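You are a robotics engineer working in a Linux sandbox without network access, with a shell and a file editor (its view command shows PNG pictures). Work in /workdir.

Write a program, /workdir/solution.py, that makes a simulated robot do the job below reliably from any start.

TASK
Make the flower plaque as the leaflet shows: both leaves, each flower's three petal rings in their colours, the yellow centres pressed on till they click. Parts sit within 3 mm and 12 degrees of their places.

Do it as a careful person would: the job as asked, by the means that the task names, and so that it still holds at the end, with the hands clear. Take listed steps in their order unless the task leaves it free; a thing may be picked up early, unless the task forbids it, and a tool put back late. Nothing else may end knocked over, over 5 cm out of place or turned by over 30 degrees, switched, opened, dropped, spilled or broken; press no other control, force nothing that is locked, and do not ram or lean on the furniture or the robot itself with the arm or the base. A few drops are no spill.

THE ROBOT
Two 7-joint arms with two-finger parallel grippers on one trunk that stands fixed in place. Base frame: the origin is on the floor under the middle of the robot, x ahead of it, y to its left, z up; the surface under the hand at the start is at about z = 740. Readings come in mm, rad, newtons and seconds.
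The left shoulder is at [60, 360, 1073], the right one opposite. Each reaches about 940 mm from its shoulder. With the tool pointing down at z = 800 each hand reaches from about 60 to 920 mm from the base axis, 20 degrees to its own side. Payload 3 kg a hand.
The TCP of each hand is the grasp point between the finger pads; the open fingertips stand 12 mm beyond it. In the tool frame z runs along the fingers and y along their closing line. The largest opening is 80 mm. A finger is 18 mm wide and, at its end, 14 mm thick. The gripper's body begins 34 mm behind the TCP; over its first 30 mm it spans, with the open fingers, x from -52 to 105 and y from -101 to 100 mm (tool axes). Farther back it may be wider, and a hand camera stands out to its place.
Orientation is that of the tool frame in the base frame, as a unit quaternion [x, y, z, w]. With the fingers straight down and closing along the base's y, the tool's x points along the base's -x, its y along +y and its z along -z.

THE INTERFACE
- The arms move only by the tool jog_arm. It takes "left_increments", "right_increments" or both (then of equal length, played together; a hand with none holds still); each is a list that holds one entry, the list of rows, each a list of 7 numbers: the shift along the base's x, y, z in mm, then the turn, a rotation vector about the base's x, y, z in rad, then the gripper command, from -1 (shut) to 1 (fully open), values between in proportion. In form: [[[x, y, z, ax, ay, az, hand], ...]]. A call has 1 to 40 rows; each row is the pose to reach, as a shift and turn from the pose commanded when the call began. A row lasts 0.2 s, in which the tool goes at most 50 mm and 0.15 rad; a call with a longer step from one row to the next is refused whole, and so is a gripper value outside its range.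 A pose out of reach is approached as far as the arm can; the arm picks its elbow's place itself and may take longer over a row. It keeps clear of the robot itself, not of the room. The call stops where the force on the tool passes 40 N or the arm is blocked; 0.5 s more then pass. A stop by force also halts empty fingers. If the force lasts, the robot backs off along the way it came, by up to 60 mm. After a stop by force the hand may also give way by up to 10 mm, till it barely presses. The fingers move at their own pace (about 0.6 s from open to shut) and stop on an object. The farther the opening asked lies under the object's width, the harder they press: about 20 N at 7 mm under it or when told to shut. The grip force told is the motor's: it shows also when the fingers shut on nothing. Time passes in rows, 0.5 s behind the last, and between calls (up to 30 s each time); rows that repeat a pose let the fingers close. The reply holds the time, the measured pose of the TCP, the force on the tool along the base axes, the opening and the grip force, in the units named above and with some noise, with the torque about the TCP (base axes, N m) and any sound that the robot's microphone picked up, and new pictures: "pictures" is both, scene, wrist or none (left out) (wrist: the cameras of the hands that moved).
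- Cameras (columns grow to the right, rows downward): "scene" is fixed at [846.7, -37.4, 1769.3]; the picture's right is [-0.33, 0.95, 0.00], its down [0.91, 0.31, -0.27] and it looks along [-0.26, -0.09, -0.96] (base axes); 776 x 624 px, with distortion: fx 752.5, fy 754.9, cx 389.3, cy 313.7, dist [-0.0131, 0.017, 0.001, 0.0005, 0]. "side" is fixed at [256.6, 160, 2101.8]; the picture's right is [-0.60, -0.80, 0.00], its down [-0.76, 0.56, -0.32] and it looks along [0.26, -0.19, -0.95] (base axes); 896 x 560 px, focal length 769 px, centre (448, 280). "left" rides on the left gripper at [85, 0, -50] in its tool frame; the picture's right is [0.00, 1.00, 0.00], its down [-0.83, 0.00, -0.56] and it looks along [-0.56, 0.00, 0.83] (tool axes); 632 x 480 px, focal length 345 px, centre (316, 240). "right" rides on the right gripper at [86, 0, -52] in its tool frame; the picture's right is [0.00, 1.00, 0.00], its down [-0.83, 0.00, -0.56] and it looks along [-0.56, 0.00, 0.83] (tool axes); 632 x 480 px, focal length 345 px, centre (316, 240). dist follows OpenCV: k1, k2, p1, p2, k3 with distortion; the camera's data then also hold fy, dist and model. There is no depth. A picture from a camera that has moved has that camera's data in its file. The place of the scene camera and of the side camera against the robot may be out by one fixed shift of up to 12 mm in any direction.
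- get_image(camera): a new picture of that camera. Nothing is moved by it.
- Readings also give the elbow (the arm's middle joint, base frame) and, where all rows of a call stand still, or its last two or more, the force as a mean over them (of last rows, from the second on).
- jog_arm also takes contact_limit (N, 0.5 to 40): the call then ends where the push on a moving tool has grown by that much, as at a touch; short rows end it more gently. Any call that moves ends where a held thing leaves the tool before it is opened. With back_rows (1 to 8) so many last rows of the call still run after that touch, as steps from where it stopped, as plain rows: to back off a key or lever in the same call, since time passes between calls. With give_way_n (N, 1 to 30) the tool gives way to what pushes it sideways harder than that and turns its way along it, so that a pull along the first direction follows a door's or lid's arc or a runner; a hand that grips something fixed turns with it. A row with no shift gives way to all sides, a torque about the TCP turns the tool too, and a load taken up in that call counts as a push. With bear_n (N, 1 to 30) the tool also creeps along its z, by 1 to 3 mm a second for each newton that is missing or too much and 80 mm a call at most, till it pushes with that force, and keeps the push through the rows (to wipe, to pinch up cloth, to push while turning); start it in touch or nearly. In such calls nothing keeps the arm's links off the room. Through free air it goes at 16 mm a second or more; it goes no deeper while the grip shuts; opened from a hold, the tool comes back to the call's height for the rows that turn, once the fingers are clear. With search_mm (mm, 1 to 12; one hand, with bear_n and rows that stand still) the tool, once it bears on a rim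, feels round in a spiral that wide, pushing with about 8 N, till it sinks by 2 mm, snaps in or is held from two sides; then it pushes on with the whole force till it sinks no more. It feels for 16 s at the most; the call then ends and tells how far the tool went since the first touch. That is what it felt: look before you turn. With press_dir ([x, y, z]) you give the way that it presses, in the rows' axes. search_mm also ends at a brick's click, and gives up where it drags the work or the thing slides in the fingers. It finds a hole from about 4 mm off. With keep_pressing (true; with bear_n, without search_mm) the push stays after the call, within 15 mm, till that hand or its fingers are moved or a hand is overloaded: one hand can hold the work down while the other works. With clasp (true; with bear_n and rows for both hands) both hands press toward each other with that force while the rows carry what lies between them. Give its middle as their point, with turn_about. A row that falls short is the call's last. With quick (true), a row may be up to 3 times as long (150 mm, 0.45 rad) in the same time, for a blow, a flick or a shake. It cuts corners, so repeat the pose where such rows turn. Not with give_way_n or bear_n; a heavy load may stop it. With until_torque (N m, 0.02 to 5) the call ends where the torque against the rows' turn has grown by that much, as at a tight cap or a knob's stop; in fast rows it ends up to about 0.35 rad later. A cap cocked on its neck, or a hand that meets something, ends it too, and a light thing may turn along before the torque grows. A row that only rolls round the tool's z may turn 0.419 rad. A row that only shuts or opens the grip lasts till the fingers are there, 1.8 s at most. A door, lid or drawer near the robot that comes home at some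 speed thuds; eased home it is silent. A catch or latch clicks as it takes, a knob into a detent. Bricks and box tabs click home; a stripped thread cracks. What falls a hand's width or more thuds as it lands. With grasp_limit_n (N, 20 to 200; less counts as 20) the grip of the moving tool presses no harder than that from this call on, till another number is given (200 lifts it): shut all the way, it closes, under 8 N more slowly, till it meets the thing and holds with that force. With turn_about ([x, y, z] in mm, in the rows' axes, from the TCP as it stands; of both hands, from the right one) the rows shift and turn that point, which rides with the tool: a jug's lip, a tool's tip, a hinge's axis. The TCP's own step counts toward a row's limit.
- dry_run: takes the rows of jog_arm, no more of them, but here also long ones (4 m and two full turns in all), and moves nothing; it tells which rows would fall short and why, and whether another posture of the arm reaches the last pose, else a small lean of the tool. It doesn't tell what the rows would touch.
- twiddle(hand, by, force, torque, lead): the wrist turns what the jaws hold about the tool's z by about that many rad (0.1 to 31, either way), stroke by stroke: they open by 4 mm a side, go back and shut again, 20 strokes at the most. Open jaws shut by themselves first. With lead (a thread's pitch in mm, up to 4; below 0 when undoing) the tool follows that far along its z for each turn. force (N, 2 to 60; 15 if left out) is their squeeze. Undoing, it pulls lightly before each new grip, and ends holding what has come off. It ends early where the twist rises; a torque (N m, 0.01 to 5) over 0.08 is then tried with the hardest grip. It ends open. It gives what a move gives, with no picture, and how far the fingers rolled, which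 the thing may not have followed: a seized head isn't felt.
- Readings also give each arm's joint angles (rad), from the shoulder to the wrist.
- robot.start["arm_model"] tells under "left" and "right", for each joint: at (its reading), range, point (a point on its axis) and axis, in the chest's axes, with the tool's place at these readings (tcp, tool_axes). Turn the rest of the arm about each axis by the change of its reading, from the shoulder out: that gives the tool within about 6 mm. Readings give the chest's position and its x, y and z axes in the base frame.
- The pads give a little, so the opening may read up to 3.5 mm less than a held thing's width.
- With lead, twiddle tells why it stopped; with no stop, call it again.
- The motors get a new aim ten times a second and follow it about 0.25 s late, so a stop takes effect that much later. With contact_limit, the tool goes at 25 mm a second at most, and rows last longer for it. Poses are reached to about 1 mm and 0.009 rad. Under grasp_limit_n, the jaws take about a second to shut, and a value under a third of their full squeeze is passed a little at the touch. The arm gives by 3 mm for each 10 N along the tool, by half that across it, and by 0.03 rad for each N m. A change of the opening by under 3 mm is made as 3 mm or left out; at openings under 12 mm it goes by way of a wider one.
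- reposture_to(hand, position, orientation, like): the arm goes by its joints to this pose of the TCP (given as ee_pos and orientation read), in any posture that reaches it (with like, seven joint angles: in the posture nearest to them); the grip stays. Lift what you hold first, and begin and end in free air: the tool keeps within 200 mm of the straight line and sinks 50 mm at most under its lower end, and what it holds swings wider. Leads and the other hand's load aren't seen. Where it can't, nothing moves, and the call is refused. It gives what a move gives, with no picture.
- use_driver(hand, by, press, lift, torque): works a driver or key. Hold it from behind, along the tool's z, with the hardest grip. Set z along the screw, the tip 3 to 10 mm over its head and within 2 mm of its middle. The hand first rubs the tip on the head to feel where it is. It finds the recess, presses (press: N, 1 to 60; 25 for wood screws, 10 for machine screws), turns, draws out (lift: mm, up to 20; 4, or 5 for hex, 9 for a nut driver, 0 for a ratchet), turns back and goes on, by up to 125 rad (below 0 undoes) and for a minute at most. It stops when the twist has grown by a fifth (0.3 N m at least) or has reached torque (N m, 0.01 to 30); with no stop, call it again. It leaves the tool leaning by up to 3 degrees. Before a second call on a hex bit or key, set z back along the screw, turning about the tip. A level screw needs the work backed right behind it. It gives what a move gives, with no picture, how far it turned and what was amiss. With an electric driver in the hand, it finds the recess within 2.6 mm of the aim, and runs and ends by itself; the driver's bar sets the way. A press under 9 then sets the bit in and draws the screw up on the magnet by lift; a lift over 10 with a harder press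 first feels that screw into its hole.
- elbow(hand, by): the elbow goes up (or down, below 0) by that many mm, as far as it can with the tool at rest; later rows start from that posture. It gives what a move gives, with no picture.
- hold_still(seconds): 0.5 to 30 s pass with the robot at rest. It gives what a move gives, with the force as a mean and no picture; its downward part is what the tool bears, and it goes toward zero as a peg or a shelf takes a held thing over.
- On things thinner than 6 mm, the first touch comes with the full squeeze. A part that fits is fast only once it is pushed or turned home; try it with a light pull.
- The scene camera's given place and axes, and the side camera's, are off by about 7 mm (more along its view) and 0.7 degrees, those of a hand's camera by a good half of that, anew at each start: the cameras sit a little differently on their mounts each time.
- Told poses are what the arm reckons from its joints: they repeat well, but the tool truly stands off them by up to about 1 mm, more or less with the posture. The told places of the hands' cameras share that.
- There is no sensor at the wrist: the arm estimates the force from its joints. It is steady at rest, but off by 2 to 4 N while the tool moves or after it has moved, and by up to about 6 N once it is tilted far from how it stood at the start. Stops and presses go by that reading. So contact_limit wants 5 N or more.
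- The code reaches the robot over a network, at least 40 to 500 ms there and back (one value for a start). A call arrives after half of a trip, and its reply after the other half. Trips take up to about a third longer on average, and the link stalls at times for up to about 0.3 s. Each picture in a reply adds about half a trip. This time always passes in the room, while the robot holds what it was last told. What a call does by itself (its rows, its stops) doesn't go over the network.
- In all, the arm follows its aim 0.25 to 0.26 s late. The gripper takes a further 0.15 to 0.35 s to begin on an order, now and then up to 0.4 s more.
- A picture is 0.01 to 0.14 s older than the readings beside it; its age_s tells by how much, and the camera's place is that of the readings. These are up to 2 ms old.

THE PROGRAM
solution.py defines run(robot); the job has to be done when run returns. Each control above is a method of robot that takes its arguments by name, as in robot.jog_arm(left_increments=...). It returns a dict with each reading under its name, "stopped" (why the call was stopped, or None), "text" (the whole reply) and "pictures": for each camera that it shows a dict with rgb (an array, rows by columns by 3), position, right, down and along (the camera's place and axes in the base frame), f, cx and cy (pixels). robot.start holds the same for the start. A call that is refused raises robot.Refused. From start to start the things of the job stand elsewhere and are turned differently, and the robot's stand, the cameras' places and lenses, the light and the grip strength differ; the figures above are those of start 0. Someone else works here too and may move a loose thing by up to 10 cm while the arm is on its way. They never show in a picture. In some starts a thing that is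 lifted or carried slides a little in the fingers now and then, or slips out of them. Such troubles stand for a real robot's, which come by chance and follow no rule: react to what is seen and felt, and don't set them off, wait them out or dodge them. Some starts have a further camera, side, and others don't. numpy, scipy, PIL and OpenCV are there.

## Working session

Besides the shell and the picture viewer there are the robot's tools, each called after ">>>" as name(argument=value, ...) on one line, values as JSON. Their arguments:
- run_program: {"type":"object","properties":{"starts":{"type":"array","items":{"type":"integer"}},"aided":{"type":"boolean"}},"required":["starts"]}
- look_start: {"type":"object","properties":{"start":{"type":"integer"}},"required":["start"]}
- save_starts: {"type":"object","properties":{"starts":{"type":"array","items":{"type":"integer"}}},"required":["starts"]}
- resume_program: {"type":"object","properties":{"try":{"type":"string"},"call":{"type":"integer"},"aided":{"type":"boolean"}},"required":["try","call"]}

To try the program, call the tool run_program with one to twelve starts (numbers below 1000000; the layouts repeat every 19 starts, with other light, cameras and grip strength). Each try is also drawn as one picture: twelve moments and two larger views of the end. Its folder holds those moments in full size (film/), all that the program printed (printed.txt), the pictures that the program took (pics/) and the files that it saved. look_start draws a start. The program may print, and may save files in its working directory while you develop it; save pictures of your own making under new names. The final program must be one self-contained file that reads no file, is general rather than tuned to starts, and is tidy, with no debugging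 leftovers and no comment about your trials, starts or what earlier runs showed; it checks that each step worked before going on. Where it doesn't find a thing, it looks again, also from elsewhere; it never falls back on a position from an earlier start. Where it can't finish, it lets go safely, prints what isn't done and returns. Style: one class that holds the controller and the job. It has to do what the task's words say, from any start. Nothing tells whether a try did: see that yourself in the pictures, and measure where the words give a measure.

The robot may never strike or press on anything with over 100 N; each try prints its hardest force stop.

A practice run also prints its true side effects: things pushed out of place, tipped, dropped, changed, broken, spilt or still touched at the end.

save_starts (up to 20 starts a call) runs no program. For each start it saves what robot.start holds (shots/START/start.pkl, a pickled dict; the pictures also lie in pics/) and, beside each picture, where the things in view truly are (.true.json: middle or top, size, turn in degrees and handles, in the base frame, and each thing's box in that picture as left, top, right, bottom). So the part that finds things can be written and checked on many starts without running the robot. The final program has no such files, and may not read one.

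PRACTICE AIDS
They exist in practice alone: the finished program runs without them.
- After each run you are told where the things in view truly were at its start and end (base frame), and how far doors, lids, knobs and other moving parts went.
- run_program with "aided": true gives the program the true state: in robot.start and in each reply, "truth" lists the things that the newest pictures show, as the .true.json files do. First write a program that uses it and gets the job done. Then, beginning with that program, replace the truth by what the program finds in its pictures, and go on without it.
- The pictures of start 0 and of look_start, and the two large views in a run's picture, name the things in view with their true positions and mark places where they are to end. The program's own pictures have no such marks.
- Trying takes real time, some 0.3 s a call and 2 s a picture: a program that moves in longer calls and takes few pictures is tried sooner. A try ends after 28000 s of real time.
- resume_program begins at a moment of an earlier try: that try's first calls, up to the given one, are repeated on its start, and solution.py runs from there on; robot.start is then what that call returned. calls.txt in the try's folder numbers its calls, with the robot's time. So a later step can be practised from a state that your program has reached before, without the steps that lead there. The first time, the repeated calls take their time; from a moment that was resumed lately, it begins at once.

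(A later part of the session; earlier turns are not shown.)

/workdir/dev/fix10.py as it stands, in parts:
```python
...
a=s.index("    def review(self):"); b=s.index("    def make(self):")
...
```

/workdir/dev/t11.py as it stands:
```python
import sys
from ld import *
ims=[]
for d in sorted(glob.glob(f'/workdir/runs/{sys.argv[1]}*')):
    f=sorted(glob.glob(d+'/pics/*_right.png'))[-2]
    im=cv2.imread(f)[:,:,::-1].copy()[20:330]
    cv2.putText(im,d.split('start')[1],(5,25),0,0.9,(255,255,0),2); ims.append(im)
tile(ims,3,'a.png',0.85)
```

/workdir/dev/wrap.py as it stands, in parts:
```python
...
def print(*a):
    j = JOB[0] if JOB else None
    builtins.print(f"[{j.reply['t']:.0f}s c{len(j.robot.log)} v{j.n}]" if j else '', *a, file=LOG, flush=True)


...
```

```bash
cd /workdir/dev; sed -i 's/tile(ims,3,.a.png.,0.85)/tile(ims,4,"a.png",0.6)/' t11.py; python3 t11.py 023_; python3 - <<'EOF'
import numpy as np
# end positions (x, y, yaw) from the run report: leaf 1, leaf 2, then large, medium, small rings of flowers 1-3
E={31416:[(697,-123,75),(634,-192,97),(653,-110,149),(683,-183,99),(649,-256,50),(653,-110,119),(683,-183,-171),(650,-257,140),(653,-110,148),(683,-183,-141),(650,-257,-128)],
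   17321:[(746,-176,74),(683,-245,97),(702,-164,-90),(733,-236,-79),(700,-309,-9),(703,-163,-67),(733,-236,131),(700,-310,-159),(702,-163,149),(733,-236,-80),(700,-309,-68)]}
N=np.array([(30.5,54,75),(-32,-16,98)]+[(x,y,t-90+30*l) for l in range(3) for (x,y),t in zip([(-14,66),(18,-6),(-14,-80)],(0,11,22))])
for s,e in E.items():
    e=np.array(e,float); a,b=N[:,0]+1j*N[:,1],e[:,0]+1j*e[:,1]
    r=((b-b.mean())*np.conj(a-a.mean())).sum(); r/=abs(r); c=b.mean()-r*a.mean()
    print(s,'plaque',np.round(c,1),'turn %.1f'%np.degrees(np.angle(r)),'worst mm %.1f'%abs(c+r*a-b).max(),'worst deg %.1f'%abs((e[:,2]-N[:,2]-np.degrees(np.angle(r))+30)%60-30).max())
EOF
cmp ../solution.py final_023.py && cmp ../solution.py ../runs/023_start120206/solution.py && echo "solution.py is the tested file"
```

```text
31416 plaque (665.5-176.6j) turn -1.2 worst mm 0.9 worst deg 1.2
17321 plaque (715.2-229.6j) turn -0.9 worst mm 0.9 worst deg 6.1
solution.py is the tested file
```

View /workdir/dev/a.png

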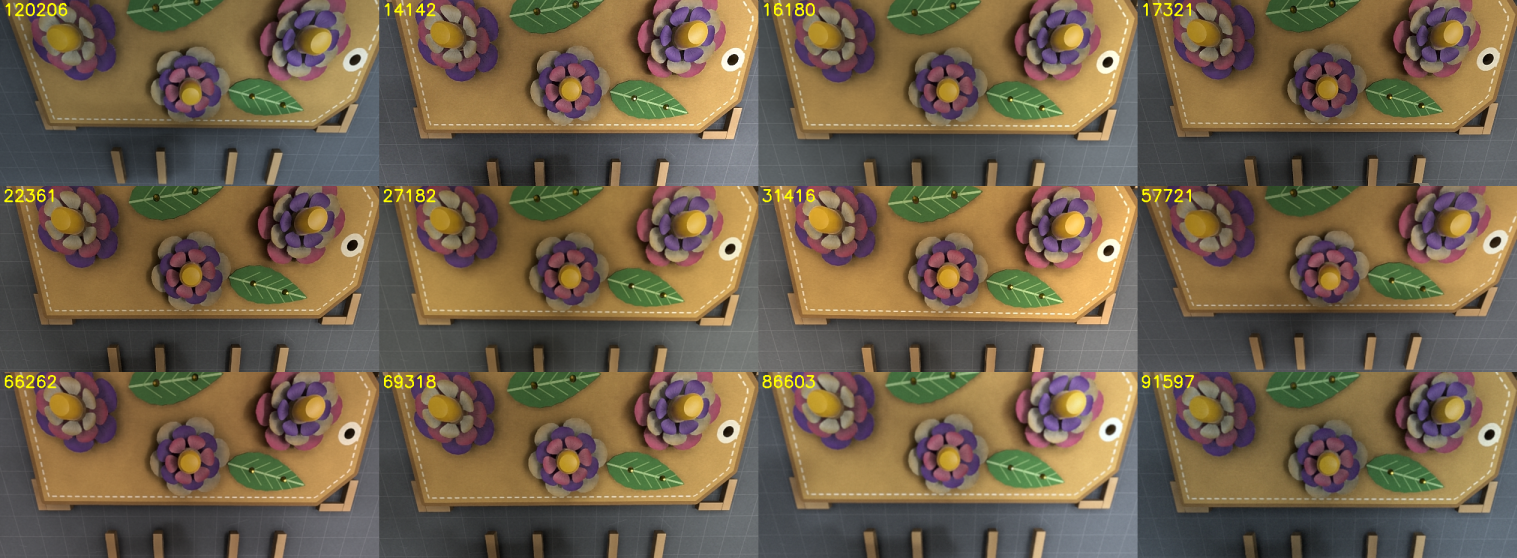

